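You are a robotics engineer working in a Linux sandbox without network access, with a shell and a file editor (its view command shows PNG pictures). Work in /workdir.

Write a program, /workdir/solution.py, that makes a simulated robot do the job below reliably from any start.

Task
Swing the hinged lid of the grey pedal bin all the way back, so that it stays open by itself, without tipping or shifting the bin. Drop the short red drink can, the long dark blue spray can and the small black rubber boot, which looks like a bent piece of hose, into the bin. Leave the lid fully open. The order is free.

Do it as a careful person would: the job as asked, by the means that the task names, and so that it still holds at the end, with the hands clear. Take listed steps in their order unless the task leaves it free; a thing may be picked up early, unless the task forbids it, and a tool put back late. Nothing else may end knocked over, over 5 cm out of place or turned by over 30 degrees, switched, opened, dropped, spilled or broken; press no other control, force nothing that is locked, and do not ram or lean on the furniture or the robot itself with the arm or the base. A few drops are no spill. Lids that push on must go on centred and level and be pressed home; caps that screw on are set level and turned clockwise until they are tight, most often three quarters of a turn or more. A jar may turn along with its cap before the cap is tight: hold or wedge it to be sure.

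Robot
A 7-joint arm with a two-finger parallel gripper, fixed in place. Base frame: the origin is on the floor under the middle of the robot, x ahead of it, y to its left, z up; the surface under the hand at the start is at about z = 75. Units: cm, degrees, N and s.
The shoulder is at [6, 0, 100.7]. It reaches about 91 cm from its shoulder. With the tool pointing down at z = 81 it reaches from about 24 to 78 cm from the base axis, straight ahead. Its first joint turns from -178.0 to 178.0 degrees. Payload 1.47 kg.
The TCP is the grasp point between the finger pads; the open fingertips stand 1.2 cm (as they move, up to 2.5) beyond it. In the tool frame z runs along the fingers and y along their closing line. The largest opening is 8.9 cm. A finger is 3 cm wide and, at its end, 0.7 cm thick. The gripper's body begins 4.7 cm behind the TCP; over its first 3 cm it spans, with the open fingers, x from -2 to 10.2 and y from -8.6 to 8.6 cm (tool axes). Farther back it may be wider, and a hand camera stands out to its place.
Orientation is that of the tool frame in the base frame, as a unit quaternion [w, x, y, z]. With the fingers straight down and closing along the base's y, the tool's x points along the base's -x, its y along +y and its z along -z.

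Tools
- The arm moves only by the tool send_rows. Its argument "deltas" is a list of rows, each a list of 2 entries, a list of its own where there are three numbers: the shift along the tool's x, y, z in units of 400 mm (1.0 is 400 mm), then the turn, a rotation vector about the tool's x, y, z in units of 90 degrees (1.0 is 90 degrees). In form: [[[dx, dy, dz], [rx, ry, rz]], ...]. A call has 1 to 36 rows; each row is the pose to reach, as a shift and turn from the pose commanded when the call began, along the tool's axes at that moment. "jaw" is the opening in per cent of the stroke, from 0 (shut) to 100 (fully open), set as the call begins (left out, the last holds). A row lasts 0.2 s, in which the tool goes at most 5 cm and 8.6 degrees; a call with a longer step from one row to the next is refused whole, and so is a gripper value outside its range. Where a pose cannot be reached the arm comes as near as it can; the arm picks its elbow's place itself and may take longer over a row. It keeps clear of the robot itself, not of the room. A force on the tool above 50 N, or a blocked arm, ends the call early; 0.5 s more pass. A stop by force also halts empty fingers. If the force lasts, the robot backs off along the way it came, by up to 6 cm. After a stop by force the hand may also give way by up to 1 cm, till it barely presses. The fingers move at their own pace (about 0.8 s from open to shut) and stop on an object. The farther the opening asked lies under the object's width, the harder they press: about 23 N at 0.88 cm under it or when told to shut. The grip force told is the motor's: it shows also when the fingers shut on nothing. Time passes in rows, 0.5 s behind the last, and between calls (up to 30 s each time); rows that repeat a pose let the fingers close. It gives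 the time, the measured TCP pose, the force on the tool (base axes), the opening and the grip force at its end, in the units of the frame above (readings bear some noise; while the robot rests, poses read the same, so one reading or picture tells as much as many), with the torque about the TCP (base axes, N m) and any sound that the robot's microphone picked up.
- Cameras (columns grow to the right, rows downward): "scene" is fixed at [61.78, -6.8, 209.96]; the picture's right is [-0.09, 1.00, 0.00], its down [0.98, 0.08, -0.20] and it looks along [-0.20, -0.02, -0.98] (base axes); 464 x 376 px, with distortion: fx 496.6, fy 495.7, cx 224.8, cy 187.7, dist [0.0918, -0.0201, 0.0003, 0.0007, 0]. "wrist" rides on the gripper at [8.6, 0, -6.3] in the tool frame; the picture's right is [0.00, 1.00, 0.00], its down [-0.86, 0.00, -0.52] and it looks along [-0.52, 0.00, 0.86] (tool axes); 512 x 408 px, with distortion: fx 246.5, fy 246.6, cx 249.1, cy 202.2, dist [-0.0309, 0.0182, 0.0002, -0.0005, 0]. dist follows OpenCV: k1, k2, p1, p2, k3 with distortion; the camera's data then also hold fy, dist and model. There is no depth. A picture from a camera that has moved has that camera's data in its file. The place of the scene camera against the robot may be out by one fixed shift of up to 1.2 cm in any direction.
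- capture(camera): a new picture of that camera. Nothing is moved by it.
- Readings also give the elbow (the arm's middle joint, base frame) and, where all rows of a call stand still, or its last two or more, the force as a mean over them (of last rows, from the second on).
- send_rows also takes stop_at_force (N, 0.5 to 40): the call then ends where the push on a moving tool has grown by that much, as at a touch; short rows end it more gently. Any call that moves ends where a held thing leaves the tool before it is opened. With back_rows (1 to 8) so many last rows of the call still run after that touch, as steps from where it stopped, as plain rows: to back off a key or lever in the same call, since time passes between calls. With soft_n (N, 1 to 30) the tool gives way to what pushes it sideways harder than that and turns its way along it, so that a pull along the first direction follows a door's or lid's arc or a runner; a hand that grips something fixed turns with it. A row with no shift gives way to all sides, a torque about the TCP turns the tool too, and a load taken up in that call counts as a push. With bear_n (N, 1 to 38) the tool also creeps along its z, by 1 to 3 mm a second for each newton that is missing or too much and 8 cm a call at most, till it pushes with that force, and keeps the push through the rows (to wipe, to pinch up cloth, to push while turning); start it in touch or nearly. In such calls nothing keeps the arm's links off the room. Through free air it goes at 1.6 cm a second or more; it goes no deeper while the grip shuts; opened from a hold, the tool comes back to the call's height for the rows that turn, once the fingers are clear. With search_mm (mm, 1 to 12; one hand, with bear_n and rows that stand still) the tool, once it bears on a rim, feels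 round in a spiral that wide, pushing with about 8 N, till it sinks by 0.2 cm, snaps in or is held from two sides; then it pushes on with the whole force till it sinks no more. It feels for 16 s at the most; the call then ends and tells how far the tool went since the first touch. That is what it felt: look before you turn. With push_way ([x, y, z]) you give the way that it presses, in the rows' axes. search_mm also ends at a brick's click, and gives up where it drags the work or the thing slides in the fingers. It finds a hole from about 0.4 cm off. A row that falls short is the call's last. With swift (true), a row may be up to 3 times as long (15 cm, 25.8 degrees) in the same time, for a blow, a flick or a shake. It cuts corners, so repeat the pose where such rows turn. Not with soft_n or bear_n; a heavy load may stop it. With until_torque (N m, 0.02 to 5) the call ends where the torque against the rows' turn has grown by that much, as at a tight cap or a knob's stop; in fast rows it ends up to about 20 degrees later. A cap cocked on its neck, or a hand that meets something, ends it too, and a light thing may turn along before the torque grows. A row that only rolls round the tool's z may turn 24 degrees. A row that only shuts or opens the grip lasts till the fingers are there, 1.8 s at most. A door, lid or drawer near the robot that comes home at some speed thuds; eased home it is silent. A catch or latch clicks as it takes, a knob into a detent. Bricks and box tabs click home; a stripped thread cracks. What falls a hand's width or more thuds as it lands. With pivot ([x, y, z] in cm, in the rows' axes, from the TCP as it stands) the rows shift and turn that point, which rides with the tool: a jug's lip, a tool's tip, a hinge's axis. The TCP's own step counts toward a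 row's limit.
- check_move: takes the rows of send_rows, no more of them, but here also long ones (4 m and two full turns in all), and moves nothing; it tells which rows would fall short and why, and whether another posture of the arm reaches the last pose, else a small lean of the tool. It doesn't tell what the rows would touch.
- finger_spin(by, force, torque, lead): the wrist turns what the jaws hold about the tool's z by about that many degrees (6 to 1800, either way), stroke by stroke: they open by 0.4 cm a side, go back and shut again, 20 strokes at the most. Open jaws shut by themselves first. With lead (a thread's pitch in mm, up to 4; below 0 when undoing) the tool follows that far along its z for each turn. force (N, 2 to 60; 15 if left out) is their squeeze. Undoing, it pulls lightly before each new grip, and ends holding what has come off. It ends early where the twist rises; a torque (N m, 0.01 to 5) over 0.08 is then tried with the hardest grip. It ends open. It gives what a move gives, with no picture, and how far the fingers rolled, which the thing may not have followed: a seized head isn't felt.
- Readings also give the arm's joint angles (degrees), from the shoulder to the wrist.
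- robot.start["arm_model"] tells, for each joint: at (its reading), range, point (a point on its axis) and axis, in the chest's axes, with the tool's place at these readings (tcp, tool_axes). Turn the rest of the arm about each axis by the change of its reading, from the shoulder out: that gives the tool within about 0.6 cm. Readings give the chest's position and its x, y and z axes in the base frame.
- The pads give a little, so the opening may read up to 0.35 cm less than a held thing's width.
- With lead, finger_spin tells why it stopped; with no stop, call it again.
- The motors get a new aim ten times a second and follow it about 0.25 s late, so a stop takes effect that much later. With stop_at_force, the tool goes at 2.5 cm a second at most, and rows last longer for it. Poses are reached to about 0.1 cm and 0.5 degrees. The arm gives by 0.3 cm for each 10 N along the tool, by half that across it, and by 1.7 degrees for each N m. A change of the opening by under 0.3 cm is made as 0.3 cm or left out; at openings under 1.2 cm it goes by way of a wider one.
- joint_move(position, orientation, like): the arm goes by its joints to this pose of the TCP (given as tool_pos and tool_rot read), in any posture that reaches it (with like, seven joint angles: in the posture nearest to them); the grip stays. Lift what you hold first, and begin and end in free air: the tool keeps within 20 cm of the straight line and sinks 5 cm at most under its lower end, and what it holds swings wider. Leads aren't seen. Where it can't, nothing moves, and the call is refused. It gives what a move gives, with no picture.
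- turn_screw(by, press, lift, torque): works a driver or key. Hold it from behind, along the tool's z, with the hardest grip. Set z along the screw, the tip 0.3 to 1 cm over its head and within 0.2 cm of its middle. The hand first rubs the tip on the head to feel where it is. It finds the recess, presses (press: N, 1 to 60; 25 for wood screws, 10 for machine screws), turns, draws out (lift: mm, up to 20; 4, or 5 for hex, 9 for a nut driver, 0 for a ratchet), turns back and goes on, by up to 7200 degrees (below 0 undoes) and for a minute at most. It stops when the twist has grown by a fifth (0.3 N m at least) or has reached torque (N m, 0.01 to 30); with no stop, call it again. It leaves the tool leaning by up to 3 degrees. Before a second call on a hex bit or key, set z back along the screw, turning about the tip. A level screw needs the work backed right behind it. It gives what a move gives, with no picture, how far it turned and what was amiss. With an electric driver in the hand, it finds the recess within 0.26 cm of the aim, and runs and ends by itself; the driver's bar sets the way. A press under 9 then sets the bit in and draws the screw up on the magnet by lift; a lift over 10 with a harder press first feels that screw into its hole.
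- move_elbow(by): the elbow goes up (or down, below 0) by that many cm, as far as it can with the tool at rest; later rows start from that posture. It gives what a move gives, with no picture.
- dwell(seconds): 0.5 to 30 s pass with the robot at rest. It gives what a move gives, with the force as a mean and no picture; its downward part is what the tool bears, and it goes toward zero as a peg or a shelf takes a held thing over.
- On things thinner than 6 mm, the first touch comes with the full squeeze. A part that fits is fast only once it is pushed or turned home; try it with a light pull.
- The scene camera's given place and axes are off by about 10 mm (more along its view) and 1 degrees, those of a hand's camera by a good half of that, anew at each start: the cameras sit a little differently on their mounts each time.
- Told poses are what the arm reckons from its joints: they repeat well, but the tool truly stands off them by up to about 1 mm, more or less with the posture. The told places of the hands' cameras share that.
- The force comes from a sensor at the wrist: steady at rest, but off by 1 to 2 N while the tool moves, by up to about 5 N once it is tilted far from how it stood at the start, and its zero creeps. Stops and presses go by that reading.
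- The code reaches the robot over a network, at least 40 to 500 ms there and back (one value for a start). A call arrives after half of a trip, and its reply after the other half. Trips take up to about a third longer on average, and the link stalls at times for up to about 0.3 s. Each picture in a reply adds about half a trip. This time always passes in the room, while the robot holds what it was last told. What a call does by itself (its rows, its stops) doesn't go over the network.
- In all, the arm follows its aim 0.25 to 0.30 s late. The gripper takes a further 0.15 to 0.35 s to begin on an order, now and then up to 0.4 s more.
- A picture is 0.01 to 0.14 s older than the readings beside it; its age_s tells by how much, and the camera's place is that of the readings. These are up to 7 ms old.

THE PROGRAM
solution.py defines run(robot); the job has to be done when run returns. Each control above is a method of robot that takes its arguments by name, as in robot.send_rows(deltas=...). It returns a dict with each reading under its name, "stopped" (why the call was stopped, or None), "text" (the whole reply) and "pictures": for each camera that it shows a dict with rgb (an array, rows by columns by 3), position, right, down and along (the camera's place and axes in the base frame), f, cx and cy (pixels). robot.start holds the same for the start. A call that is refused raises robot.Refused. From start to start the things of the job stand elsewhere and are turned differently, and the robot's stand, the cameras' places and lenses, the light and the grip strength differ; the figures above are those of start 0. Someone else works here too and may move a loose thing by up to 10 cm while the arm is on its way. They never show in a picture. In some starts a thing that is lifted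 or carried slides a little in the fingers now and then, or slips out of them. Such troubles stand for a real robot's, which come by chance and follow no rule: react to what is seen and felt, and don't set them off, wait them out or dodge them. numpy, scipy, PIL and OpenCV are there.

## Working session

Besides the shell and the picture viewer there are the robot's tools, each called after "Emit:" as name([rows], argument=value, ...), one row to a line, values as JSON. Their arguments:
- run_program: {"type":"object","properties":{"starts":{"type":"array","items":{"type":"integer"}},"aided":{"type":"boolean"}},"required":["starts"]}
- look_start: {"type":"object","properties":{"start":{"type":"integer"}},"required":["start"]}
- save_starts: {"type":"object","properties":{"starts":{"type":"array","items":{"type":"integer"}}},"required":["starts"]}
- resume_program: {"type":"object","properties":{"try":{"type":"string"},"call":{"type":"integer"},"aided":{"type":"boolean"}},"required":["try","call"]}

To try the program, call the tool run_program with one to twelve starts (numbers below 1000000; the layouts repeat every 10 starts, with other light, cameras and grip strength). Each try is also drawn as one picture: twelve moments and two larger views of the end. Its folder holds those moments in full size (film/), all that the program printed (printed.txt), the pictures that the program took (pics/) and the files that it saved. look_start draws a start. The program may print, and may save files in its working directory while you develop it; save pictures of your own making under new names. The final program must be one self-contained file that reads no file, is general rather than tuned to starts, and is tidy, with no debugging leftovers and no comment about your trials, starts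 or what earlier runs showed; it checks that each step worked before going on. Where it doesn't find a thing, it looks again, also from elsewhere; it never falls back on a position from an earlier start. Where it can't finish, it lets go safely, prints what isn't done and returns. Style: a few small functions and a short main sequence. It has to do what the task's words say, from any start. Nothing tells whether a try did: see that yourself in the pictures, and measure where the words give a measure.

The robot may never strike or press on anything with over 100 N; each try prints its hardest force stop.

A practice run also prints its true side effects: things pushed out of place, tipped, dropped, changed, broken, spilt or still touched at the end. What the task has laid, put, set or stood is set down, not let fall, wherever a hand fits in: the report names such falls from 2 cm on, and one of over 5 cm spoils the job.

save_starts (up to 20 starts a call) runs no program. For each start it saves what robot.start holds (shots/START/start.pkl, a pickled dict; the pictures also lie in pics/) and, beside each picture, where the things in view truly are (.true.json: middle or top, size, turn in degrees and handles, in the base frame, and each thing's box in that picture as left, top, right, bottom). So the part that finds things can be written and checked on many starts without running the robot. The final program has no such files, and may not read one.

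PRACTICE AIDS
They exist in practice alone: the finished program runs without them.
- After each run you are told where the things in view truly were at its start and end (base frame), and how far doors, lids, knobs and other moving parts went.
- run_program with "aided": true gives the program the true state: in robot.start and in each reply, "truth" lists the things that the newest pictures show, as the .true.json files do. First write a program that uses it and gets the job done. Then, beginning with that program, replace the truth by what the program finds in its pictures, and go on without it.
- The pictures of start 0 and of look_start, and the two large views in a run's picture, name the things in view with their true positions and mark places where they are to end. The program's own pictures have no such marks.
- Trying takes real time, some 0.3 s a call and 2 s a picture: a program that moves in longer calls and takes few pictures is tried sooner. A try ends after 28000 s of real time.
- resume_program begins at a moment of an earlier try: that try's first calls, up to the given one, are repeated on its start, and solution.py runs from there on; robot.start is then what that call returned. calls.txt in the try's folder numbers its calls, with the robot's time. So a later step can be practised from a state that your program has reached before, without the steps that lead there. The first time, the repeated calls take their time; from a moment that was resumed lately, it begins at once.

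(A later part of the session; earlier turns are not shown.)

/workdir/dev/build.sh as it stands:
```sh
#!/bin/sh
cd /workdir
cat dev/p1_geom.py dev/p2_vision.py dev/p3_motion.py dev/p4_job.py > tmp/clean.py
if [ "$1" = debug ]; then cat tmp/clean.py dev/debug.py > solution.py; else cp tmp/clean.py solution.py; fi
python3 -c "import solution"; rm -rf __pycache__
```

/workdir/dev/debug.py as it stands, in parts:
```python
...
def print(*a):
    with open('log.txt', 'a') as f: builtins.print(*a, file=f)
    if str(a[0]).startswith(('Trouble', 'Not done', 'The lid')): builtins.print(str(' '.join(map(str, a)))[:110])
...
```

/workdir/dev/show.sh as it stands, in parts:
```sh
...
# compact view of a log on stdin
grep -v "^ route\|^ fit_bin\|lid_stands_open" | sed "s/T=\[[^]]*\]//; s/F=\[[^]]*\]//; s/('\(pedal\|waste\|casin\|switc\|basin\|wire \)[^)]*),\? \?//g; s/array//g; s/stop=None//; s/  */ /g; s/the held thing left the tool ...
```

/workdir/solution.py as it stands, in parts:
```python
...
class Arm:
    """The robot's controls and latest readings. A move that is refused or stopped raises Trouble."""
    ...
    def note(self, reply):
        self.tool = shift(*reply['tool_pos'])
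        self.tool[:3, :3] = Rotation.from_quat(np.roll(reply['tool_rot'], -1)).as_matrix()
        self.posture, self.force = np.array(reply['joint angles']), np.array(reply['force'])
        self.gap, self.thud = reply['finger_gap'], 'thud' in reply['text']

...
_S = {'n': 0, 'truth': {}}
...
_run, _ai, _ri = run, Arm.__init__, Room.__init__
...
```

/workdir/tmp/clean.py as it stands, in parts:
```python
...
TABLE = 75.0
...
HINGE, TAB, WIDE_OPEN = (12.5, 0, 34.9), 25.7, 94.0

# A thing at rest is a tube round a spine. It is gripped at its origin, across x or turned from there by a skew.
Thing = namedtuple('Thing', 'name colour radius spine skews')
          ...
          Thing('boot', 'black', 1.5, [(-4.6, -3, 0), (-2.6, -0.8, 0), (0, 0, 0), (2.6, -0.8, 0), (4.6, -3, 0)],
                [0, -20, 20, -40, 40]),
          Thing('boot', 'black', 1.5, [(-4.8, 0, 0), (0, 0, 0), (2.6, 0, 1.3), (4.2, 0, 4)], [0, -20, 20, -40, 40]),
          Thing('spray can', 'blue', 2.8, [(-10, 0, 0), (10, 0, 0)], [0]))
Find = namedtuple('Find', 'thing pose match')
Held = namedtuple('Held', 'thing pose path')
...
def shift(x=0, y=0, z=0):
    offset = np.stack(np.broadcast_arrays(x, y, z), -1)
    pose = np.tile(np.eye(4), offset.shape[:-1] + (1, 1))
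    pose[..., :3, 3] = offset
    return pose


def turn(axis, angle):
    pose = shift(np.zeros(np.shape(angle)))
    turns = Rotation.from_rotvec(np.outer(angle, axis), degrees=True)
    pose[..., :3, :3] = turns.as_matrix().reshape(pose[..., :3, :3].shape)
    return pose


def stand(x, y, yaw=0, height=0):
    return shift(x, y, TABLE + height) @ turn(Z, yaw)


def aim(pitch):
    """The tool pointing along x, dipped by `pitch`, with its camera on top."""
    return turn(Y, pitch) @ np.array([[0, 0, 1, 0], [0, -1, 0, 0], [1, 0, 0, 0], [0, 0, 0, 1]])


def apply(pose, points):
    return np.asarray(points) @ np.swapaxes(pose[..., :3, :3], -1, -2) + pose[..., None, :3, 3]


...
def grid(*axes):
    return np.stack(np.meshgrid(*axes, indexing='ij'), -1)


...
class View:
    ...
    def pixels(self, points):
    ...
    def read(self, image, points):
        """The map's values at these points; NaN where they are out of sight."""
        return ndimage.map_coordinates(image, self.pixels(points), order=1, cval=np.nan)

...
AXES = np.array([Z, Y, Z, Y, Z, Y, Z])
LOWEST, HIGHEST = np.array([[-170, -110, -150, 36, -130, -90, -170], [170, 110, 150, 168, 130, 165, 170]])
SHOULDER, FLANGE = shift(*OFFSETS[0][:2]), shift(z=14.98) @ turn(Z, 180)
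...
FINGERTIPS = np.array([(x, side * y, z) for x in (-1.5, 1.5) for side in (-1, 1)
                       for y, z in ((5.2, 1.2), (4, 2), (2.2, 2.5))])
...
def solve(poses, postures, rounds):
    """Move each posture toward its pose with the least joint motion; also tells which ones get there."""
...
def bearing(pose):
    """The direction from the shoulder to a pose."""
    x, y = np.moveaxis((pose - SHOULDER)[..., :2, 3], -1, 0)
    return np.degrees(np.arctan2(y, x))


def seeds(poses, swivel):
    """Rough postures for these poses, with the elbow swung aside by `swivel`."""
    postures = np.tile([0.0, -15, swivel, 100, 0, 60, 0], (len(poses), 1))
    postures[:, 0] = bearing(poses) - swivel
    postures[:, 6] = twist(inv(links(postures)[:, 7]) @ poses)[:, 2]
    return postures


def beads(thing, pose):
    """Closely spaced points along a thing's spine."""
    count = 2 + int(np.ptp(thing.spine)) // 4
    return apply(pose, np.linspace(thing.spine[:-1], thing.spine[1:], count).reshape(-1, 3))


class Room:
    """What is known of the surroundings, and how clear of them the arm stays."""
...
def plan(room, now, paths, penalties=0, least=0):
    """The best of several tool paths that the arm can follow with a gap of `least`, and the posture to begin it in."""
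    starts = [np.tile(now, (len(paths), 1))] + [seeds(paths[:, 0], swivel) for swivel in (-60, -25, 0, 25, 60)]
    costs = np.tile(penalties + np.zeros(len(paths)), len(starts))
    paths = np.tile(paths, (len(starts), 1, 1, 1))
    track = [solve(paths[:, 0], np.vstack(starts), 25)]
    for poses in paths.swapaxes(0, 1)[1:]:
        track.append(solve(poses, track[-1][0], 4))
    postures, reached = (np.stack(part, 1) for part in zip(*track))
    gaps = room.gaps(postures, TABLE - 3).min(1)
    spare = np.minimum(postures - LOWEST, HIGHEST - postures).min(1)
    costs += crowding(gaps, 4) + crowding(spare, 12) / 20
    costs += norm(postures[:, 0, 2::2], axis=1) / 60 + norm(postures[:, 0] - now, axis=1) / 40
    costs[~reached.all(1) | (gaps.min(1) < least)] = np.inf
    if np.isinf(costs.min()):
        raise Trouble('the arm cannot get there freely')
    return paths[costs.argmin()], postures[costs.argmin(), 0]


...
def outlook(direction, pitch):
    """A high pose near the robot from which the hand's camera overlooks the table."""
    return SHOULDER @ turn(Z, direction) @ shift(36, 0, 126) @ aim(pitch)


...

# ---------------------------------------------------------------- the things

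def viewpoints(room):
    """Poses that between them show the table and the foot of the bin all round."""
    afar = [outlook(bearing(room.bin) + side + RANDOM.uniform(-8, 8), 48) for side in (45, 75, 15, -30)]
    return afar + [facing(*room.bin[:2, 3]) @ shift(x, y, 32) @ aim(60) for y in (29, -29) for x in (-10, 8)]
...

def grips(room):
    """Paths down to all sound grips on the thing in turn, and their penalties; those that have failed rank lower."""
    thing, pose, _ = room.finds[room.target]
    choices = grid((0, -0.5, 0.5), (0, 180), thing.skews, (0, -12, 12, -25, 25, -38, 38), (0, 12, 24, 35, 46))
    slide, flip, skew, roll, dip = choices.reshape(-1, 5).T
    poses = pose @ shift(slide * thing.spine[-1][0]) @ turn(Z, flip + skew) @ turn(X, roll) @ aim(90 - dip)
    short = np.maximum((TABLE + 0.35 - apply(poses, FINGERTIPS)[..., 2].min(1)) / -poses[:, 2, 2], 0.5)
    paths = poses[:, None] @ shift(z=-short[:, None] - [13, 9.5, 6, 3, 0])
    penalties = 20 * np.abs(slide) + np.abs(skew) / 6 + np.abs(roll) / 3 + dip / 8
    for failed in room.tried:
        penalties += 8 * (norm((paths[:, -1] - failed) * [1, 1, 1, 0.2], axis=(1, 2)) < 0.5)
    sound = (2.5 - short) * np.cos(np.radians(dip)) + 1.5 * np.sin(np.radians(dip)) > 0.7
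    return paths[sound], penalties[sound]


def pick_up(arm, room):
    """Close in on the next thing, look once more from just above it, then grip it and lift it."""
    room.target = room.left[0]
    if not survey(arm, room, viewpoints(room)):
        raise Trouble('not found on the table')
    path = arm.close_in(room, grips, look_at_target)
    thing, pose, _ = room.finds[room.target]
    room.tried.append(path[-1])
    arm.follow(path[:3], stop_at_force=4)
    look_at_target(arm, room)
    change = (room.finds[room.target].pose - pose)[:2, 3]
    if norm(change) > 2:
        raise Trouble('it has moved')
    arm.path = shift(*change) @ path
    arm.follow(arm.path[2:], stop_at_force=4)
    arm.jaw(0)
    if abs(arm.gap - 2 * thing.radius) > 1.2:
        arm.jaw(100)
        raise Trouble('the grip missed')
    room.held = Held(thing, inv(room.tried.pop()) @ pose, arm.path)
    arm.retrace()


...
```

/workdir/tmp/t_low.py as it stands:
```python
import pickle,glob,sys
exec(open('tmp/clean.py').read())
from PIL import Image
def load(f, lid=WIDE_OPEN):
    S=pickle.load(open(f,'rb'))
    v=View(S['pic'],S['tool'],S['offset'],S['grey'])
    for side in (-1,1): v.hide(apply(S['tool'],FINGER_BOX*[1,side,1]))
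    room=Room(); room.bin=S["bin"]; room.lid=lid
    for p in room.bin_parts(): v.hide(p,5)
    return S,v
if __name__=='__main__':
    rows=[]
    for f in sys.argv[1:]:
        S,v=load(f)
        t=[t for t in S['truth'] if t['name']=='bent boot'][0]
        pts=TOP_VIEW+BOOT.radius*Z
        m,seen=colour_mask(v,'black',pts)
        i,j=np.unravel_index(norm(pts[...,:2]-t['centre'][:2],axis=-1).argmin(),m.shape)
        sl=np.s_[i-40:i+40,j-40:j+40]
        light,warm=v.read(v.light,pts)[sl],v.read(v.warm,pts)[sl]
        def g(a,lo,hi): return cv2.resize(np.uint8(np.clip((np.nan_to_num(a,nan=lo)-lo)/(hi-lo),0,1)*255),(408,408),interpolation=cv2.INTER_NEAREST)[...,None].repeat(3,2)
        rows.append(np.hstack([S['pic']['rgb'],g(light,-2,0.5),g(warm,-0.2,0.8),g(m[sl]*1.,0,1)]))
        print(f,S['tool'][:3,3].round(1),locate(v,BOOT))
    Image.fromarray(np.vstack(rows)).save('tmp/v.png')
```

View /workdir/tmp/v.png

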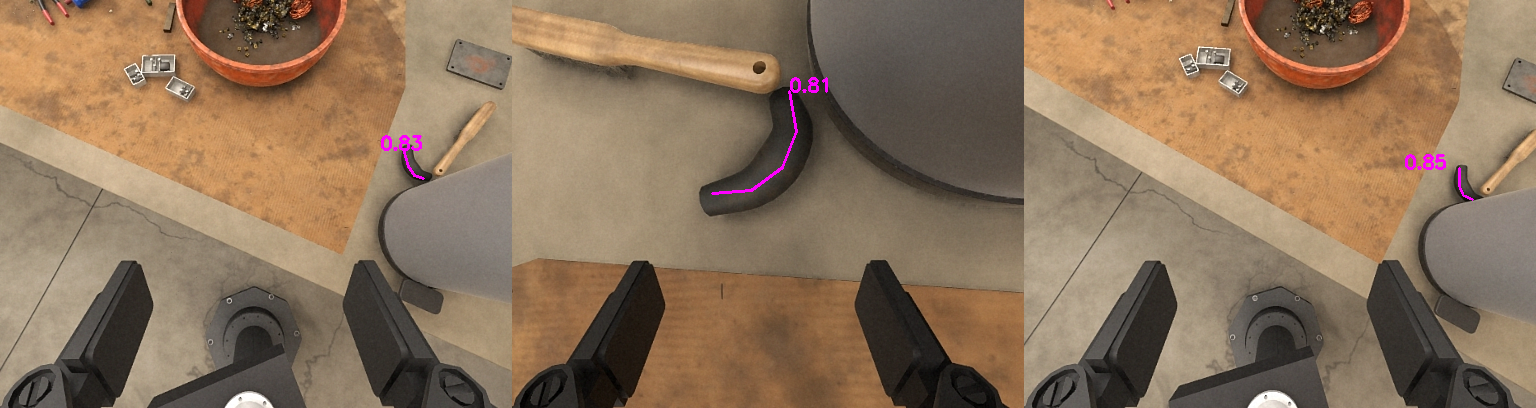

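```bash
cd /workdir && python3 - <<'EOF'
def sub(p,*pairs):
    s=open(p).read()
    for a,b in pairs:
        assert s.count(a)==1,(p,a,s.count(a))
        s=s.replace(a,b)
    open(p,'w').write(s)
s=open('dev/p1_geom.py').read()
i=s.index('# A thing at rest is a tube'); j=s.index("Find = namedtuple")
s=s[:i]+'''# A thing at rest is a tube round a spine. It is gripped across one of its sites (x, y, yaw), or turned by a skew.
Thing = namedtuple('Thing', 'name colour radius spine sites skews')
SHAPES = (Thing('drink can', 'red', 3.25, [(-2.4, 0, 0), (2.4, 0, 0)], [(0, 0, 0)], [0, 90]),
          Thing('drink can', 'red', 3.25, [(0, 0, -2.4), (0, 0, 2.4)], [(0, 0, 0)], [0, -30, 30, -60, 60, 90]),
          Thing('boot', 'black', 1.5, [(-4.6, -3, 0), (-2.6, -0.8, 0), (0, 0, 0), (2.6, -0.8, 0), (4.6, -3, 0)],
                [(0, 0, 0), (-2.9, -1.1, 36), (2.9, -1.1, -36)], [0, -20, 20, -40, 40]),
          Thing('boot', 'black', 1.5, [(-4.8, 0, 0), (0, 0, 0), (2.6, 0, 1.3), (4.2, 0, 4)],
                [(0, 0, 0), (-2.4, 0, 0), (2, 0, 0)], [0, -20, 20, -40, 40]),
          Thing('spray can', 'blue', 2.8, [(-10, 0, 0), (10, 0, 0)], [(0, 0, 0), (-5, 0, 0), (5, 0, 0)], [0]))
'''+s[j:]
open('dev/p1_geom.py','w').write(s)
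sub('dev/p4_job.py',
('''    choices = grid((0, -0.5, 0.5), (0, 180), thing.skews, (0, -12, 12, -25, 25, -38, 38), (0, 12, 24, 35, 46))
    slide, flip, skew, roll, dip = choices.reshape(-1, 5).T
    poses = pose @ shift(slide * thing.spine[-1][0]) @ turn(Z, flip + skew) @ turn(X, roll) @ aim(90 - dip)
''','''    site, flip, skew, roll, dip = grid(range(len(thing.sites)), (0, 180), thing.skews, ROLLS, DIPS).reshape(-1, 5).T
    x, y, yaw = np.array(thing.sites)[site].T
    poses = pose @ shift(x, y) @ turn(Z, yaw + flip + skew) @ turn(X, roll) @ aim(90 - dip)
'''),
("penalties = 20 * np.abs(slide) + ","penalties = 10 * (site > 0) + "),
("# ---------------------------------------------------------------- the things\n","# ---------------------------------------------------------------- the things\n\nROLLS, DIPS = (0, -12, 12, -25, 25, -38, 38), (0, 12, 24, 35, 46)\n\n"))
EOF
dev/build.sh debug
cat > tmp/t_feas3.py <<'EOF'
import sys,time
src=open('tmp/clean.py').read()
var=sys.argv[1]
if 'B' in var: src=src.replace('for swivel in (-60, -25, 0, 25, 60)','for swivel in (-95, -60, -25, 0, 25, 60, 95)')
if 'C' in var: src=src.replace('(0, 12, 24, 35, 46)','(0, 12, 24, 35, 46, 57)')
if 'D' in var: src=src.replace('[0, -20, 20, -40, 40]','[0, -18, 18, -36, 36, -52, 52]')
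if 'E' in var: src=src.replace('[13, 9.5, 6, 3, 0]','[9, 7.5, 6, 3, 0]')
if 'F' in var: src=src.replace('-150, 36, -130','-150, 28, -130')
exec(src)
np.set_printoptions(precision=1,suppress=True,linewidth=200)
rng=np.random.default_rng(5)
BINS=[(60,-25,0),(60,-15,0),(55,-25,0),(28.3,-56.6,-45),(56.6,21.2,45),(60.1,24.8,45)]
res=[];TT=[]
for k in range(int(sys.argv[2])):
    room=Room(); room.bin=stand(*BINS[rng.integers(len(BINS))]); room.lid=WIDE_OPEN
    i=rng.choice([0,2,2,2,3,4]); th=SHAPES[i]
    while True:
        a=rng.uniform(25,90); r=rng.uniform(14,30)
        P=room.bin@turn(Z,a)@shift(r,0,th.radius)@turn(Z,rng.uniform(0,360))
        b=np.linspace(th.spine[:-1],th.spine[1:],20).reshape(-1,3)
        d=norm((apply(P,b)-room.bin[:3,3])[:,:2],axis=1).min()-th.radius-12.4
        if -0.2<d<6: break
    if k<2: room.bin=stand(28.5,-56.66,-45); i=2; th=SHAPES[2]; P=stand(*[(45.3,-59.8,7,1.5),(43.7,-60.7,5,1.5)][k])
    room.finds[th.name]=Find(th,P,1); room.target=th.name
    now=solve(outlook(bearing(P),48)[None],seeds(outlook(bearing(P),48)[None],0),30)[0][0]
    try:
        ok=0; t0=time.time(); path,q=plan(room,now,*grips(room),0); ok=1; TT.append(time.time()-t0)
    except Trouble: pass
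    res.append((i,d,ok,a,norm(P[:2,3])))
res=np.array(res)
print(var,res[:2,2],len(res),(res[:,2]==1).sum(),[(i,int(res[res[:,0]==i,2].sum()),int((res[:,0]==i).sum())) for i in (0,2,3,4)],round(np.mean(TT),1),round(max(TT),1))
EOF
export OMP_NUM_THREADS=1 OPENBLAS_NUM_THREADS=1
( for v in A B F; do python3 tmp/t_feas3.py $v 70; done > tmp/f1.txt & for v in C D E; do python3 tmp/t_feas3.py $v 70; done > tmp/f2.txt; wait); cat tmp/f1.txt tmp/f2.txt
```

```text
A [1. 1.] 70 68 [(0, 12, 12), (2, 31, 31), (3, 16, 17), (4, 9, 10)] 0.7 1.1
B [1. 1.] 70 68 [(0, 12, 12), (2, 31, 31), (3, 16, 17), (4, 9, 10)] 0.9 1.4
F [1. 1.] 70 68 [(0, 12, 12), (2, 31, 31), (3, 16, 17), (4, 9, 10)] 0.7 1.2
C [1. 1.] 70 68 [(0, 12, 12), (2, 31, 31), (3, 16, 17), (4, 9, 10)] 0.8 2.0
D [1. 0.] 70 68 [(0, 12, 12), (2, 30, 31), (3, 17, 17), (4, 9, 10)] 0.9 1.5
E [1. 1.] 70 68 [(0, 12, 12), (2, 31, 31), (3, 16, 17), (4, 9, 10)] 0.7 1.1
```

```bash
cd /workdir && cat > dev/resume34.py <<'EOF'
def _a(s, robot):
    _S.setdefault('arm', s); s.robot, s.path = robot, None; s.note(robot.start)
    s.offset, s.grey, s.first_views = np.array([0.078, 0.111, 0.033]), np.array([5.165, 5.131, 5.098]), [0, 0, 0]
def _r(s):
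    _ri(s); _S['room'] = s; s.bin = stand(28.49, -56.66, -45); s.lid = WIDE_OPEN; s.left = deque(['boot'])
Arm.__init__, Room.__init__ = _a, _r
EOF
dev/build.sh debug && cat dev/resume34.py >> solution.py
```

```text
(no output)
```

Emit:
resume_program(try="014_start34", call=112, aided=true)

```text
start 34: the program ran to its end; ended at 931 s after 412 calls; force stops 0; side effects: none; picture: runs/018_start34/film.png
truly, at the start (base frame, cm): pedal bin lid middle [28.2, -56.5, 111.3], turned to -0.0 degrees (shut 0.0, open 94.0); drink can middle [44.8, -25.6, 78.2], turned -111.0 degrees; bent boot middle [63.1, -20.9, 76.4], turned 111.0 degrees; spray can middle [58.1, -57.2, 77.8], turned 136.0 degrees
truly, at the end (base frame, cm): pedal bin lid middle [38.7, -67.0, 122.4], turned to 94.0 degrees (shut 0.0, open 94.0); drink can middle [29.3, -64.1, 80.6], turned -83.0 degrees; bent boot middle [45.8, -62.3, 76.4], turned 172.0 degrees; spray can middle [29.7, -59.3, 87.3], turned 109.0 degrees; pedal bin middle [28.3, -56.6, 92.2], turned -135.0 degrees; wire brush middle [47.3, -75.9, 77.0], turned -64.0 degrees; pedal middle [17.7, -46.0, 78.9], turned to -0.0 degrees (shut 0.0, open 6.0)
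truly, parts that move: pedal bin lid turns from 0 (shut) to 94 (open) degrees: -0 at the start, -0 to 94 on the way, 94 at the end; pedal turns from 0 (shut) to 6 (open) degrees: -0 at the start, -0 to -0 on the way, -0 at the end
Trouble with the boot: stopped in row 4: the force on the tool changed by as much as was asked; the commanded 
Trouble with the boot: stopped in row 4: the force on the tool changed by as much as was asked; the commanded 
Trouble with the boot: the arm cannot get there freely.
Trouble with the boot: stopped in row 4: the force on the tool changed by as much as was asked; the commanded 
Trouble with the boot: the arm cannot get there freely.
Trouble with the boot: stopped in row 4: the force on the tool changed by as much as was asked; the commanded 
Trouble with the boot: stopped in row 4: the force on the tool changed by as much as was asked; the commanded 
Trouble with the boot: the arm cannot get there freely.
Trouble with the boot: the arm cannot get there freely.
Trouble with the boot: the arm cannot get there freely.
Trouble with the boot: the arm cannot get there freely.
Trouble with the boot: the arm cannot get there freely.
Trouble with the boot: stopped in row 4: the force on the tool changed by as much as was asked; the commanded 
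Trouble with the boot: stopped in row 4: the force on the tool changed by as much as was asked; the commanded 
Trouble with the boot: the arm cannot get there freely.
Trouble with the boot: the arm cannot get there freely.
Trouble with the boot: stopped in row 4: the force on the tool changed by as much as was asked; the commanded 
Trouble with the boot: the arm cannot get there freely.
Trouble with the boot: stopped in row 3: the force on the tool changed by as much as was asked; the commanded 
Trouble with the boot: the arm cannot get there freely.
Not done: boot
```

```bash
cd /workdir && head -62 runs/018_start34/log.txt | grep -v "route\|fit_bin\|lid_stands\|^   joint" | sed "s/('drink[^)]*), //; s/, ('spray.*//; s/array//g; s/  */ /g; s/q=\[[^]]*\]//; s/stop=stopped in.*/STOP/; s/stop=None//" | cut -c1-170; ls runs/018_start34 | grep snap | head -14 | tr '\n' ' '
```

```text
 send_ t=218.3 p=[ 29.4 -58.3 130.8]  F=[0.1, 0.6, -0.4] T=[-0.07, -0.03, -0.04] gap=8.88  
 plan 0.0s (([ 18.59, -46.76, 134. ]), 'z', ([ 0.66, -0.66, -0.37]), 'x', ([ 0.26, -0.26, 0.93]), ([-16., -47., -43., 115., -14., 34., -18.]))
 plan 0.0s (([ 39.57, -13. , 126. ]), 'z', ([ 0.62, -0.24, -0.74]), 'x', ([ 0.69, -0.27, 0.67]), ([ -2., -48., -10., 125., -16., 62., 13.]))
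 cap 2 wrist look_at_table [('pedal', [38.7, -67.0, 122.4], 94.0, None), ('bent ', [46.1, -61.7, 76.4], 172.0, 169)
 locate 0.3s ('boot', (([ 45.77, -59.67, 76.5 , 8.33]), 0.83, 'shape', 2))
 plan 0.7s (([ 46.92, -58.38, 78.17]), 'z', ([-0.48, -0.54, -0.69]), 'x', ([-0.46, -0.52, 0.72]), ([-25., 61., -19., 51., -30., 77., 105.]))
 cap 3 wrist look_at_table [('pedal', [38.7, -67.0, 122.4], 94.0, None), ('bent ', [46.1, -61.7, 76.4], 172.0, 169)
 locate 0.2s ('boot', (([ 45.58, -59.74, 76.5 , 6.67]), 0.77, 'shape', 2))
 plan 0.7s (([ 46.76, -58.49, 78.17]), 'z', ([-0.49, -0.52, -0.69]), 'x', ([-0.48, -0.51, 0.72]), ([-26., 64., -20., 46., -28., 80., 105.]))
 send_ t=235.5 p=[ 49.7 -55.4 82.3]  F=[0.5, 0.0, -0.2] T=[-0.03, 0.04, -0.02] gap=8.88  
 cap 4 wrist look_at_table [('pedal', [38.7, -67.0, 122.4], 94.0, None), ('bent ', [46.1, -61.7, 76.4], 172.0, 169)
 locate 0.2s ('boot', (([ 45.41, -59.76, 76.5 , 6.67]), 0.77, 'shape', 2))
 send_ t=239.3 p=[ 47.2 -58. 78.9]  F=[0.0, 1.2, 0.7] T=[-0.12, 0.02, 0.03] gap=8.88 STOP
Trouble with the boot: stopped in row 4: the force on the tool changed by as much as was asked; the commanded pose now lies on the row's line, as far along as the tool go
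 send_ t=241.6 p=[ 53. -51.7 87.2]  F=[0.0, 0.6, -0.9] T=[-0.14, 0.06, 0.06] gap=8.88  
 send_ t=243.7 p=[ 53. -51.7 87.2]  F=[0.4, 0.4, -0.4] T=[-0.08, 0.05, 0.02] gap=8.88  
 plan 0.0s (([ 18.59, -46.81, 134. ]), 'z', ([ 0.66, -0.66, -0.37]), 'x', ([ 0.26, -0.26, 0.93]), ([ 4., -63., -46., 112., -48., 46., 4.]))
 plan 0.1s (([ 25.82, -30.05, 126. ]), 'z', ([ 0.37, -0.56, -0.74]), 'x', ([ 0.41, -0.62, 0.67]), ([-92., -51., 16., 124., 29., 67., -23.]))
 cap 6 wrist look_at_table [('pedal', [38.7, -67.0, 122.4], 94.0, None), ('bent ', [46.0, -61.9, 76.4], 174.0, 169)
 locate 0.1s ('boot', None)
 plan 0.0s (([ 39.31, -13.65, 126. ]), 'z', ([ 0.62, -0.25, -0.74]), 'x', ([ 0.69, -0.28, 0.67]), ([ -3., -48., -10., 125., -16., 62., 13.]))
 cap 7 wrist look_at_table [('pedal', [38.7, -67.0, 122.4], 94.0, None), ('bent ', [46.0, -61.9, 76.4], 174.0, 169)
 locate 0.2s ('boot', (([ 47.3 , -60.35, 76.5 , 1.67]), 0.84, 'shape', 3))
 plan 0.8s (([ 48.15, -58.98, 78.65]), 'z', ([-0.32, -0.51, -0.8 ]), 'x', ([-0.69, -0.46, 0.56]), ([-26., 50., -21., 67., -23., 63., 114.]))
 cap 8 wrist look_at_table [('pedal', [38.7, -67.0, 122.4], 94.0, None), ('bent ', [46.0, -61.9, 76.4], 174.0, 169)
 locate 0.2s ('boot', (([ 45.63, -60.02, 76.5 , 5. ]), 0.76, 'shape', 2))
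 plan 0.8s (([ 46.5 , -59.15, 78.26]), 'z', ([-0.41, -0.41, -0.82]), 'x', ([-0.58, -0.58, 0.57]), ([-30., 63., -22., 42., -16., 80., 97.]))
 cap 9 wrist look_at_table [('pedal', [38.7, -67.0, 122.4], 94.0, None), ('bent ', [46.0, -61.9, 76.4], 174.0, 169)
snap_01_wrist_lid_stands_open.pkl snap_02_wrist_look_at_table.pkl snap_03_wrist_look_at_table.pkl snap_04_wrist_look_at_table.pkl snap_05_wrist_lid_stands_open.pkl snap_06_wrist_look_at_table.pkl snap_07_wrist_look_at_table.pkl snap_08_wrist_look_at_table.pkl snap_09_wrist_look_at_table.pkl snap_10_wrist_look_at_table.pkl snap_11_wrist_look_at_table.pkl snap_12_wrist_look_at_table.pkl snap_13_wrist_lid_stands_open.pkl snap_14_wrist_look_at_table.pkl 
```

```bash
cd /workdir && cat > tmp/t_tip.py <<'EOF'
__name__='x'
exec(open('tmp/t_low.py').read())
ims=[]
for n in ('03','04'):
    S,v=load(glob.glob(f'runs/018_start34/snap_{n}*')[0]); im=S['pic']['rgb'].copy()
    T=S['tool'].copy(); T[:3,3]=(47.2,-58.0,78.9)
    for s in (-1,1):
        q=apply(T,np.array([(-1.5,s*4.45,1.2),(1.5,s*4.45,1.2),(1.5,s*5.2,1.2),(-1.5,s*5.2,1.2)])); print(q.round(1).tolist())
        cv2.polylines(im,[np.int32(v.pixels(q)[::-1].T)],True,(0,255,0),1)
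    ims.append(cv2.resize(im,None,fx=1.5,fy=1.5))
Image.fromarray(np.hstack(ims)).save('tmp/v.png')
EOF
python3 tmp/t_tip.py
```

```text
[[50.6, -60.8, 77.0], [49.2, -62.4, 79.2], [49.8, -62.9, 79.2], [51.2, -61.3, 77.0]]
[[44.0, -54.9, 77.0], [42.6, -56.5, 79.1], [42.1, -55.9, 79.1], [43.4, -54.4, 77.0]]
[[50.6, -60.9, 77.0], [49.1, -62.4, 79.1], [49.7, -63.0, 79.1], [51.1, -61.4, 77.0]]
[[44.1, -54.8, 77.0], [42.7, -56.3, 79.1], [42.1, -55.8, 79.1], [43.5, -54.3, 77.0]]
```

View /workdir/tmp/v.png

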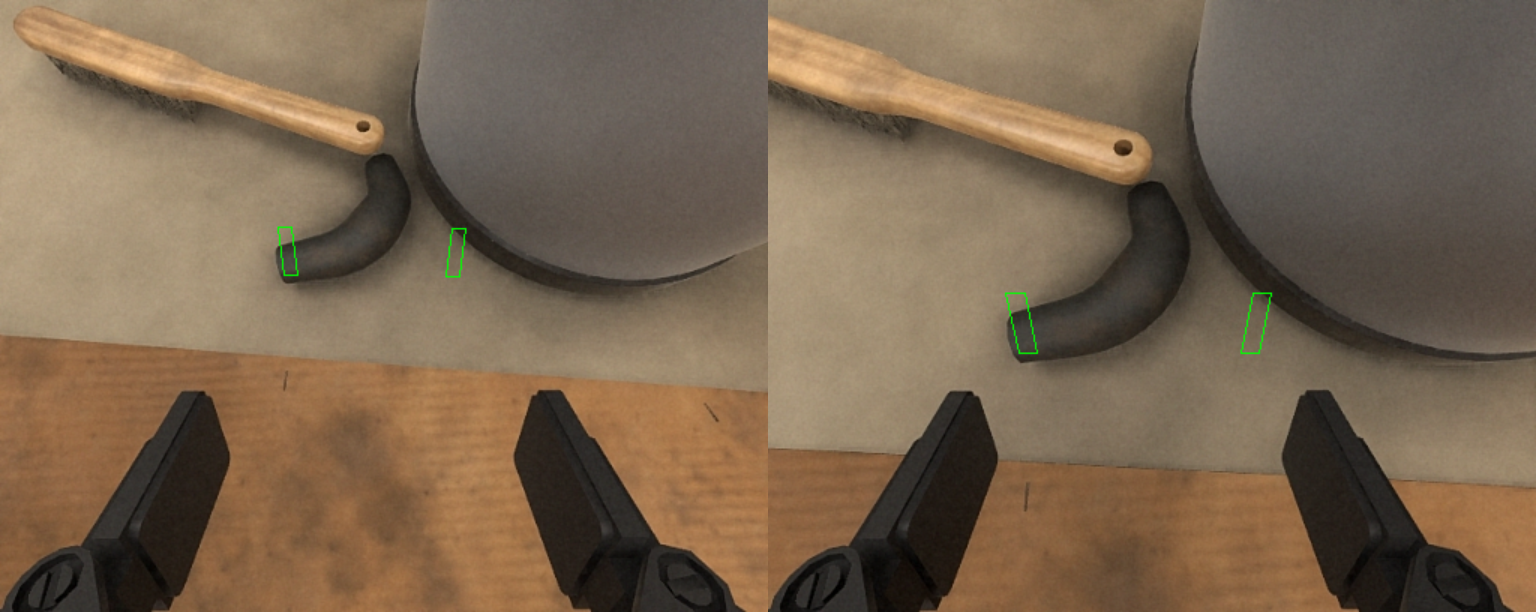

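```bash
cd /workdir && python3 - <<'EOF'
s=open('dev/p4_job.py').read()
i=s.index('def grips(room):'); j=s.index('def pick_up')
s=s[:i]+'''def grips(room):
    """Paths on which the open fingers come down astride the thing in turn, and their penalties.

    Grips that are askew, leaning or shallow rank lower, as do those that have failed.
    """
    thing, pose, _ = room.finds[room.target]
    site, flip, skew, roll, dip = grid(range(len(thing.sites)), (0, 180), thing.skews, ROLLS, DIPS).reshape(-1, 5).T
    x, y, yaw = np.array(thing.sites)[site].T
    poses = pose @ shift(x, y) @ turn(Z, yaw + flip + skew) @ turn(X, roll) @ aim(90 - dip)
    short = np.maximum((TABLE + 0.35 - apply(poses, FINGERTIPS)[..., 2].min(1)) / -poses[:, 2, 2], 0.5)
    paths = poses[:, None] @ shift(z=-short[:, None] - [13, 9.5, 6, 3, 0])
    depth = (2.5 - short) * np.cos(np.radians(dip)) + 1.5 * np.sin(np.radians(dip))
    penalties = 10 * (site > 0) + np.abs(skew) / 6 + np.abs(roll) / 3 + dip / 8 + 40 * (depth < 0.7)
    for failed in room.tried:
        penalties += 8 * (norm((paths[:, -1] - failed) * [1, 1, 1, 0.2], axis=(1, 2)) < 0.5)
    along, across, _ = np.abs(apply(inv(poses), beads(thing, pose))).T
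    sound = (depth > 0) & np.all((along > 2.7) | (across < 2.9), axis=0)
    return paths[sound], penalties[sound]


'''+s[j:]
open('dev/p4_job.py','w').write(s)
EOF
dev/build.sh debug; cat > tmp/t_g.py <<'EOF'
exec(open('tmp/clean.py').read())
np.set_printoptions(precision=2,suppress=True,linewidth=200)
for th in SHAPES:
    room=Room(); room.finds['a']=Find(th,stand(50,0,0,th.radius),1); room.target='a'; p,c=grips(room); print(th.name,len(p),(c<40).sum())
for P in [(45.4,-59.8,7,1.5),(43.7,-60.7,5,1.5),(53.1,-62,-72,1.5)]:
    room=Room(); room.bin=stand(28.5,-56.66,-45); room.lid=94; room.finds['a']=Find(SHAPES[2],stand(*P),1); room.target='a'
    now=np.array([-2,-48,-10,125,-16,62,13.])
    p,c=grips(room)
    try:
        path,q=plan(room,now,p,c); i=norm((p-path).reshape(len(p),-1),axis=1).argmin(); print(c[i],path[-1][:3].T,q)
    except Trouble as e: print(e)
EOF
python3 tmp/t_g.py;  python3 tmp/t_feas3.py A 70
```

```text
drink can 140 124
drink can 420 372
boot 250 226
boot 410 366
spray can 198 150
the arm cannot get there freely
the arm cannot get there freely
7.0 [[  0.36  -0.84   0.4 ]
 [ -0.93  -0.3    0.21]
 [ -0.05  -0.45  -0.89]
 [ 53.23 -60.93  78.64]] [-10.92  60.18 -58.35  68.11  32.6   54.36  11.35]
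A [0. 0.] 70 68 [(0, 12, 12), (2, 29, 31), (3, 17, 17), (4, 10, 10)] 0.6 1.2
```

```bash
cd /workdir && dev/build.sh && awk 'length>120' solution.py; grep -c truth solution.py; md5sum solution.py
```

```text
0
cb00b2756c6780f12723809866c2166f  solution.py
```

Emit:
run_program(starts=[100,101,102,103,104,105,106,107,108,109])

```text
start 100: the program ran to its end; ended at 239 s after 125 calls; force stops 0; side effects: none; picture: runs/019_start100/film.png
truly, at the start (base frame, cm): pedal bin lid middle [59.9, -25.0, 111.3], turned to -0.0 degrees (shut 0.0, open 94.0); drink can middle [41.4, 12.1, 78.2], turned 74.0 degrees; bent boot middle [53.3, 11.2, 76.4], turned 128.0 degrees; spray can middle [65.7, 19.2, 77.8], turned 73.0 degrees
truly, at the end (base frame, cm): pedal bin lid middle [74.8, -25.0, 122.4], turned to 94.0 degrees (shut 0.0, open 94.0); drink can middle [59.9, -30.4, 80.6], turned -72.0 degrees; bent boot middle [66.0, -27.1, 78.8], turned 112.0 degrees; spray can middle [57.8, -22.8, 87.7], turned -166.0 degrees
truly, parts that move: pedal bin lid turns from 0 (shut) to 94 (open) degrees: -0 at the start, -0 to 94 on the way, 94 at the end; pedal turns from 0 (shut) to 6 (open) degrees: -0 at the start, -0 to -0 on the way, -0 at the end
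Trouble with the drink can: it has moved.

start 101: the program ran to its end; ended at 241 s after 126 calls; force stops 0; side effects: none; picture: runs/019_start101/film.png
truly, at the start (base frame, cm): pedal bin lid middle [59.9, -15.0, 111.3], turned to -0.0 degrees (shut 0.0, open 94.0); drink can middle [59.8, 30.4, 78.2], turned 129.0 degrees; bent boot middle [44.6, 29.9, 76.4], turned -68.0 degrees; spray can middle [58.9, 6.2, 77.8], turned 16.0 degrees
truly, at the end (base frame, cm): pedal bin lid middle [74.8, -15.0, 122.4], turned to 94.0 degrees (shut 0.0, open 94.0); drink can middle [63.8, -8.8, 80.6], turned 147.0 degrees; waste bin top [60.0, -15.0, 77.4], turned -90.0 degrees; bent boot middle [55.9, -11.1, 78.8], turned -26.0 degrees; spray can middle [61.2, -19.7, 88.0], turned -94.0 degrees
truly, parts that move: pedal bin lid turns from 0 (shut) to 94 (open) degrees: -0 at the start, -0 to 94 on the way, 94 at the end; pedal turns from 0 (shut) to 6 (open) degrees: -0 at the start, -0 to -0 on the way, -0 at the end
Trouble with the drink can: it has moved.

start 102: the program ran to its end; ended at 225 s after 114 calls; force stops 0; side effects: none; picture: runs/019_start102/film.png
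truly, at the start (base frame, cm): pedal bin lid middle [59.9, -20.0, 111.3], turned to -0.0 degrees (shut 0.0, open 94.0); drink can middle [45.4, 18.0, 78.2], turned 58.0 degrees; bent boot middle [61.2, 28.7, 76.4], turned 95.0 degrees; spray can middle [71.3, 0.0, 77.8], turned 164.0 degrees
truly, at the end (base frame, cm): pedal bin lid middle [74.8, -20.0, 122.4], turned to 94.0 degrees (shut 0.0, open 94.0); drink can middle [55.8, -20.2, 80.7], turned 4.0 degrees; waste bin top [60.0, -20.0, 77.4], turned -90.0 degrees; bent boot middle [67.1, -15.2, 78.8], turned 141.0 degrees; spray can middle [66.3, -23.1, 87.7], turned -93.0 degrees
truly, parts that move: pedal bin lid turns from 0 (shut) to 94 (open) degrees: -0 at the start, -0 to 94 on the way, 94 at the end; pedal turns from 0 (shut) to 6 (open) degrees: -0 at the start, -0 to -0 on the way, -0 at the end

start 103: the program ran to its end; ended at 224 s after 122 calls; force stops 0; side effects: none; picture: runs/019_start103/film.png
truly, at the start (base frame, cm): pedal bin lid middle [54.9, -25.0, 111.3], turned to -0.0 degrees (shut 0.0, open 94.0); drink can middle [46.9, 4.8, 78.2], turned -8.0 degrees; bent boot middle [42.6, 25.6, 76.4], turned 153.0 degrees; spray can middle [71.0, 5.7, 77.8], turned 178.0 degrees
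truly, at the end (base frame, cm): pedal bin lid middle [69.8, -25.0, 122.4], turned to 94.0 degrees (shut 0.0, open 94.0); drink can middle [61.4, -22.2, 80.5], turned -23.0 degrees; bent boot middle [55.2, -30.9, 78.8], turned 114.0 degrees; spray can middle [51.6, -23.9, 87.7], turned -42.0 degrees
truly, parts that move: pedal bin lid turns from 0 (shut) to 94 (open) degrees: -0 at the start, -0 to 94 on the way, 94 at the end; pedal turns from 0 (shut) to 6 (open) degrees: -0 at the start, -0 to -0 on the way, -0 at the end
Trouble with the drink can: it has moved.

start 104: the program ran to its end; ended at 261 s after 131 calls; force stops 0; side effects: none; picture: runs/019_start104/film.png
truly, at the start (base frame, cm): pedal bin lid middle [28.2, -56.5, 111.3], turned to -0.0 degrees (shut 0.0, open 94.0); drink can middle [44.8, -25.6, 78.2], turned -111.0 degrees; bent boot middle [63.1, -20.9, 76.4], turned 111.0 degrees; spray can middle [58.1, -57.2, 77.8], turned 136.0 degrees
truly, at the end (base frame, cm): pedal bin lid middle [38.7, -67.0, 122.4], turned to 94.0 degrees (shut 0.0, open 94.0); drink can middle [27.9, -54.0, 80.7], turned -50.0 degrees; bent boot middle [23.7, -59.3, 78.8], turned 124.0 degrees; spray can middle [28.1, -61.9, 93.3], turned 95.0 degrees
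truly, parts that move: pedal bin lid turns from 0 (shut) to 94 (open) degrees: -0 at the start, -0 to 94 on the way, 94 at the end; pedal turns from 0 (shut) to 6 (open) degrees: -0 at the start, -0 to -0 on the way, -0 at the end

start 105: the program ran to its end; ended at 238 s after 112 calls; force stops 0; side effects: none; picture: runs/019_start105/film.png
truly, at the start (base frame, cm): pedal bin lid middle [59.9, -20.0, 111.3], turned to -0.0 degrees (shut 0.0, open 94.0); drink can middle [46.0, 0.1, 78.2], turned -178.0 degrees; bent boot middle [52.1, 44.3, 76.4], turned 113.0 degrees; spray can middle [64.9, 22.6, 77.8], turned -72.0 degrees
truly, at the end (base frame, cm): pedal bin lid middle [74.8, -20.0, 122.4], turned to 94.0 degrees (shut 0.0, open 94.0); drink can middle [66.0, -24.2, 80.6], turned 156.0 degrees; waste bin top [60.0, -20.0, 77.4], turned -90.0 degrees; bent boot middle [57.8, -14.8, 78.8], turned -48.0 degrees; spray can middle [56.5, -26.0, 87.7], turned 46.0 degrees
truly, parts that move: pedal bin lid turns from 0 (shut) to 94 (open) degrees: -0 at the start, -0 to 94 on the way, 94 at the end; pedal turns from 0 (shut) to 6 (open) degrees: -0 at the start, -0 to -0 on the way, -0 at the end

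start 106: the program ran to its end; ended at 207 s after 113 calls; force stops 0; side effects: none; picture: runs/019_start106/film.png
truly, at the start (base frame, cm): pedal bin lid middle [59.9, -15.0, 111.3], turned to -0.0 degrees (shut 0.0, open 94.0); drink can middle [57.4, 13.2, 78.2], turned 36.0 degrees; bent boot middle [65.5, 41.4, 76.4], turned -178.0 degrees; spray can middle [80.0, 10.3, 77.8], turned -148.0 degrees
truly, at the end (base frame, cm): pedal bin lid middle [74.8, -15.0, 122.4], turned to 94.0 degrees (shut 0.0, open 94.0); drink can middle [67.1, -16.7, 80.6], turned -2.0 degrees; bent boot middle [51.4, -13.3, 82.8], turned 90.0 degrees; spray can middle [61.4, -16.7, 86.1], turned 170.0 degrees
truly, parts that move: pedal bin lid turns from 0 (shut) to 94 (open) degrees: -0 at the start, -0 to 94 on the way, 94 at the end; pedal turns from 0 (shut) to 6 (open) degrees: -0 at the start, -0 to -0 on the way, -0 at the end

start 107: the program ran to its end; ended at 223 s after 116 calls; force stops 0; side effects: none; picture: runs/019_start107/film.png
truly, at the start (base frame, cm): pedal bin lid middle [59.9, -20.0, 111.3], turned to -0.0 degrees (shut 0.0, open 94.0); drink can middle [71.6, 2.0, 78.2], turned 78.0 degrees; bent boot middle [45.4, 28.5, 76.4], turned -83.0 degrees; spray can middle [59.1, 15.6, 77.8], turned -169.0 degrees
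truly, at the end (base frame, cm): pedal bin lid middle [74.8, -20.0, 122.4], turned to 94.0 degrees (shut 0.0, open 94.0); drink can middle [58.0, -12.4, 80.6], turned 17.0 degrees; waste bin top [60.0, -20.0, 77.4], turned -90.0 degrees; bent boot middle [60.3, -25.8, 78.8], turned -42.0 degrees; spray can middle [59.7, -18.0, 80.2], turned -163.0 degrees
truly, parts that move: pedal bin lid turns from 0 (shut) to 94 (open) degrees: -0 at the start, -0 to 94 on the way, 94 at the end; pedal turns from 0 (shut) to 6 (open) degrees: -0 at the start, -0 to -0 on the way, -0 at the end

start 108: the program ran to its end; ended at 220 s after 118 calls; force stops 0; side effects: none; picture: runs/019_start108/film.png
truly, at the start (base frame, cm): pedal bin lid middle [56.5, 21.1, 111.3], turned to -0.0 degrees (shut 0.0, open 94.0); drink can middle [31.1, 23.6, 78.2], turned -104.0 degrees; bent boot middle [18.6, 38.2, 76.4], turned -72.0 degrees; spray can middle [25.7, 54.7, 77.8], turned -52.0 degrees
truly, at the end (base frame, cm): pedal bin lid middle [67.0, 31.7, 122.4], turned to 94.0 degrees (shut 0.0, open 94.0); drink can middle [59.3, 28.6, 80.6], turned 158.0 degrees; waste bin top [56.6, 21.2, 77.4], turned -45.0 degrees; bent boot middle [56.5, 16.4, 78.9], turned -95.0 degrees; spray can middle [57.3, 26.1, 88.9], turned -107.0 degrees
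truly, parts that move: pedal bin lid turns from 0 (shut) to 94 (open) degrees: -0 at the start, -0 to 94 on the way, 94 at the end; pedal turns from 0 (shut) to 6 (open) degrees: -0 at the start, -0 to -0 on the way, -0 at the end

start 109: the program ran to its end; ended at 223 s after 117 calls; force stops 0; side effects: none; picture: runs/019_start109/film.png
truly, at the start (base frame, cm): pedal bin lid middle [60.0, 24.7, 111.3], turned to -0.0 degrees (shut 0.0, open 94.0); drink can middle [44.8, 38.0, 78.2], turned 71.0 degrees; bent boot middle [27.9, 55.7, 76.4], turned -82.0 degrees; spray can middle [62.2, 51.9, 77.8], turned 41.0 degrees
truly, at the end (base frame, cm): pedal bin lid middle [70.6, 35.2, 122.4], turned to 94.0 degrees (shut 0.0, open 94.0); drink can middle [67.0, 28.1, 80.5], turned 23.0 degrees; bent boot middle [66.1, 22.9, 79.0], turned 169.0 degrees; spray can middle [59.5, 23.8, 84.3], turned 22.0 degrees
truly, parts that move: pedal bin lid turns from 0 (shut) to 94 (open) degrees: -0 at the start, -0 to 94 on the way, 94 at the end; pedal turns from 0 (shut) to 6 (open) degrees: -0 at the start, -0 to -0 on the way, -0 at the end
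```

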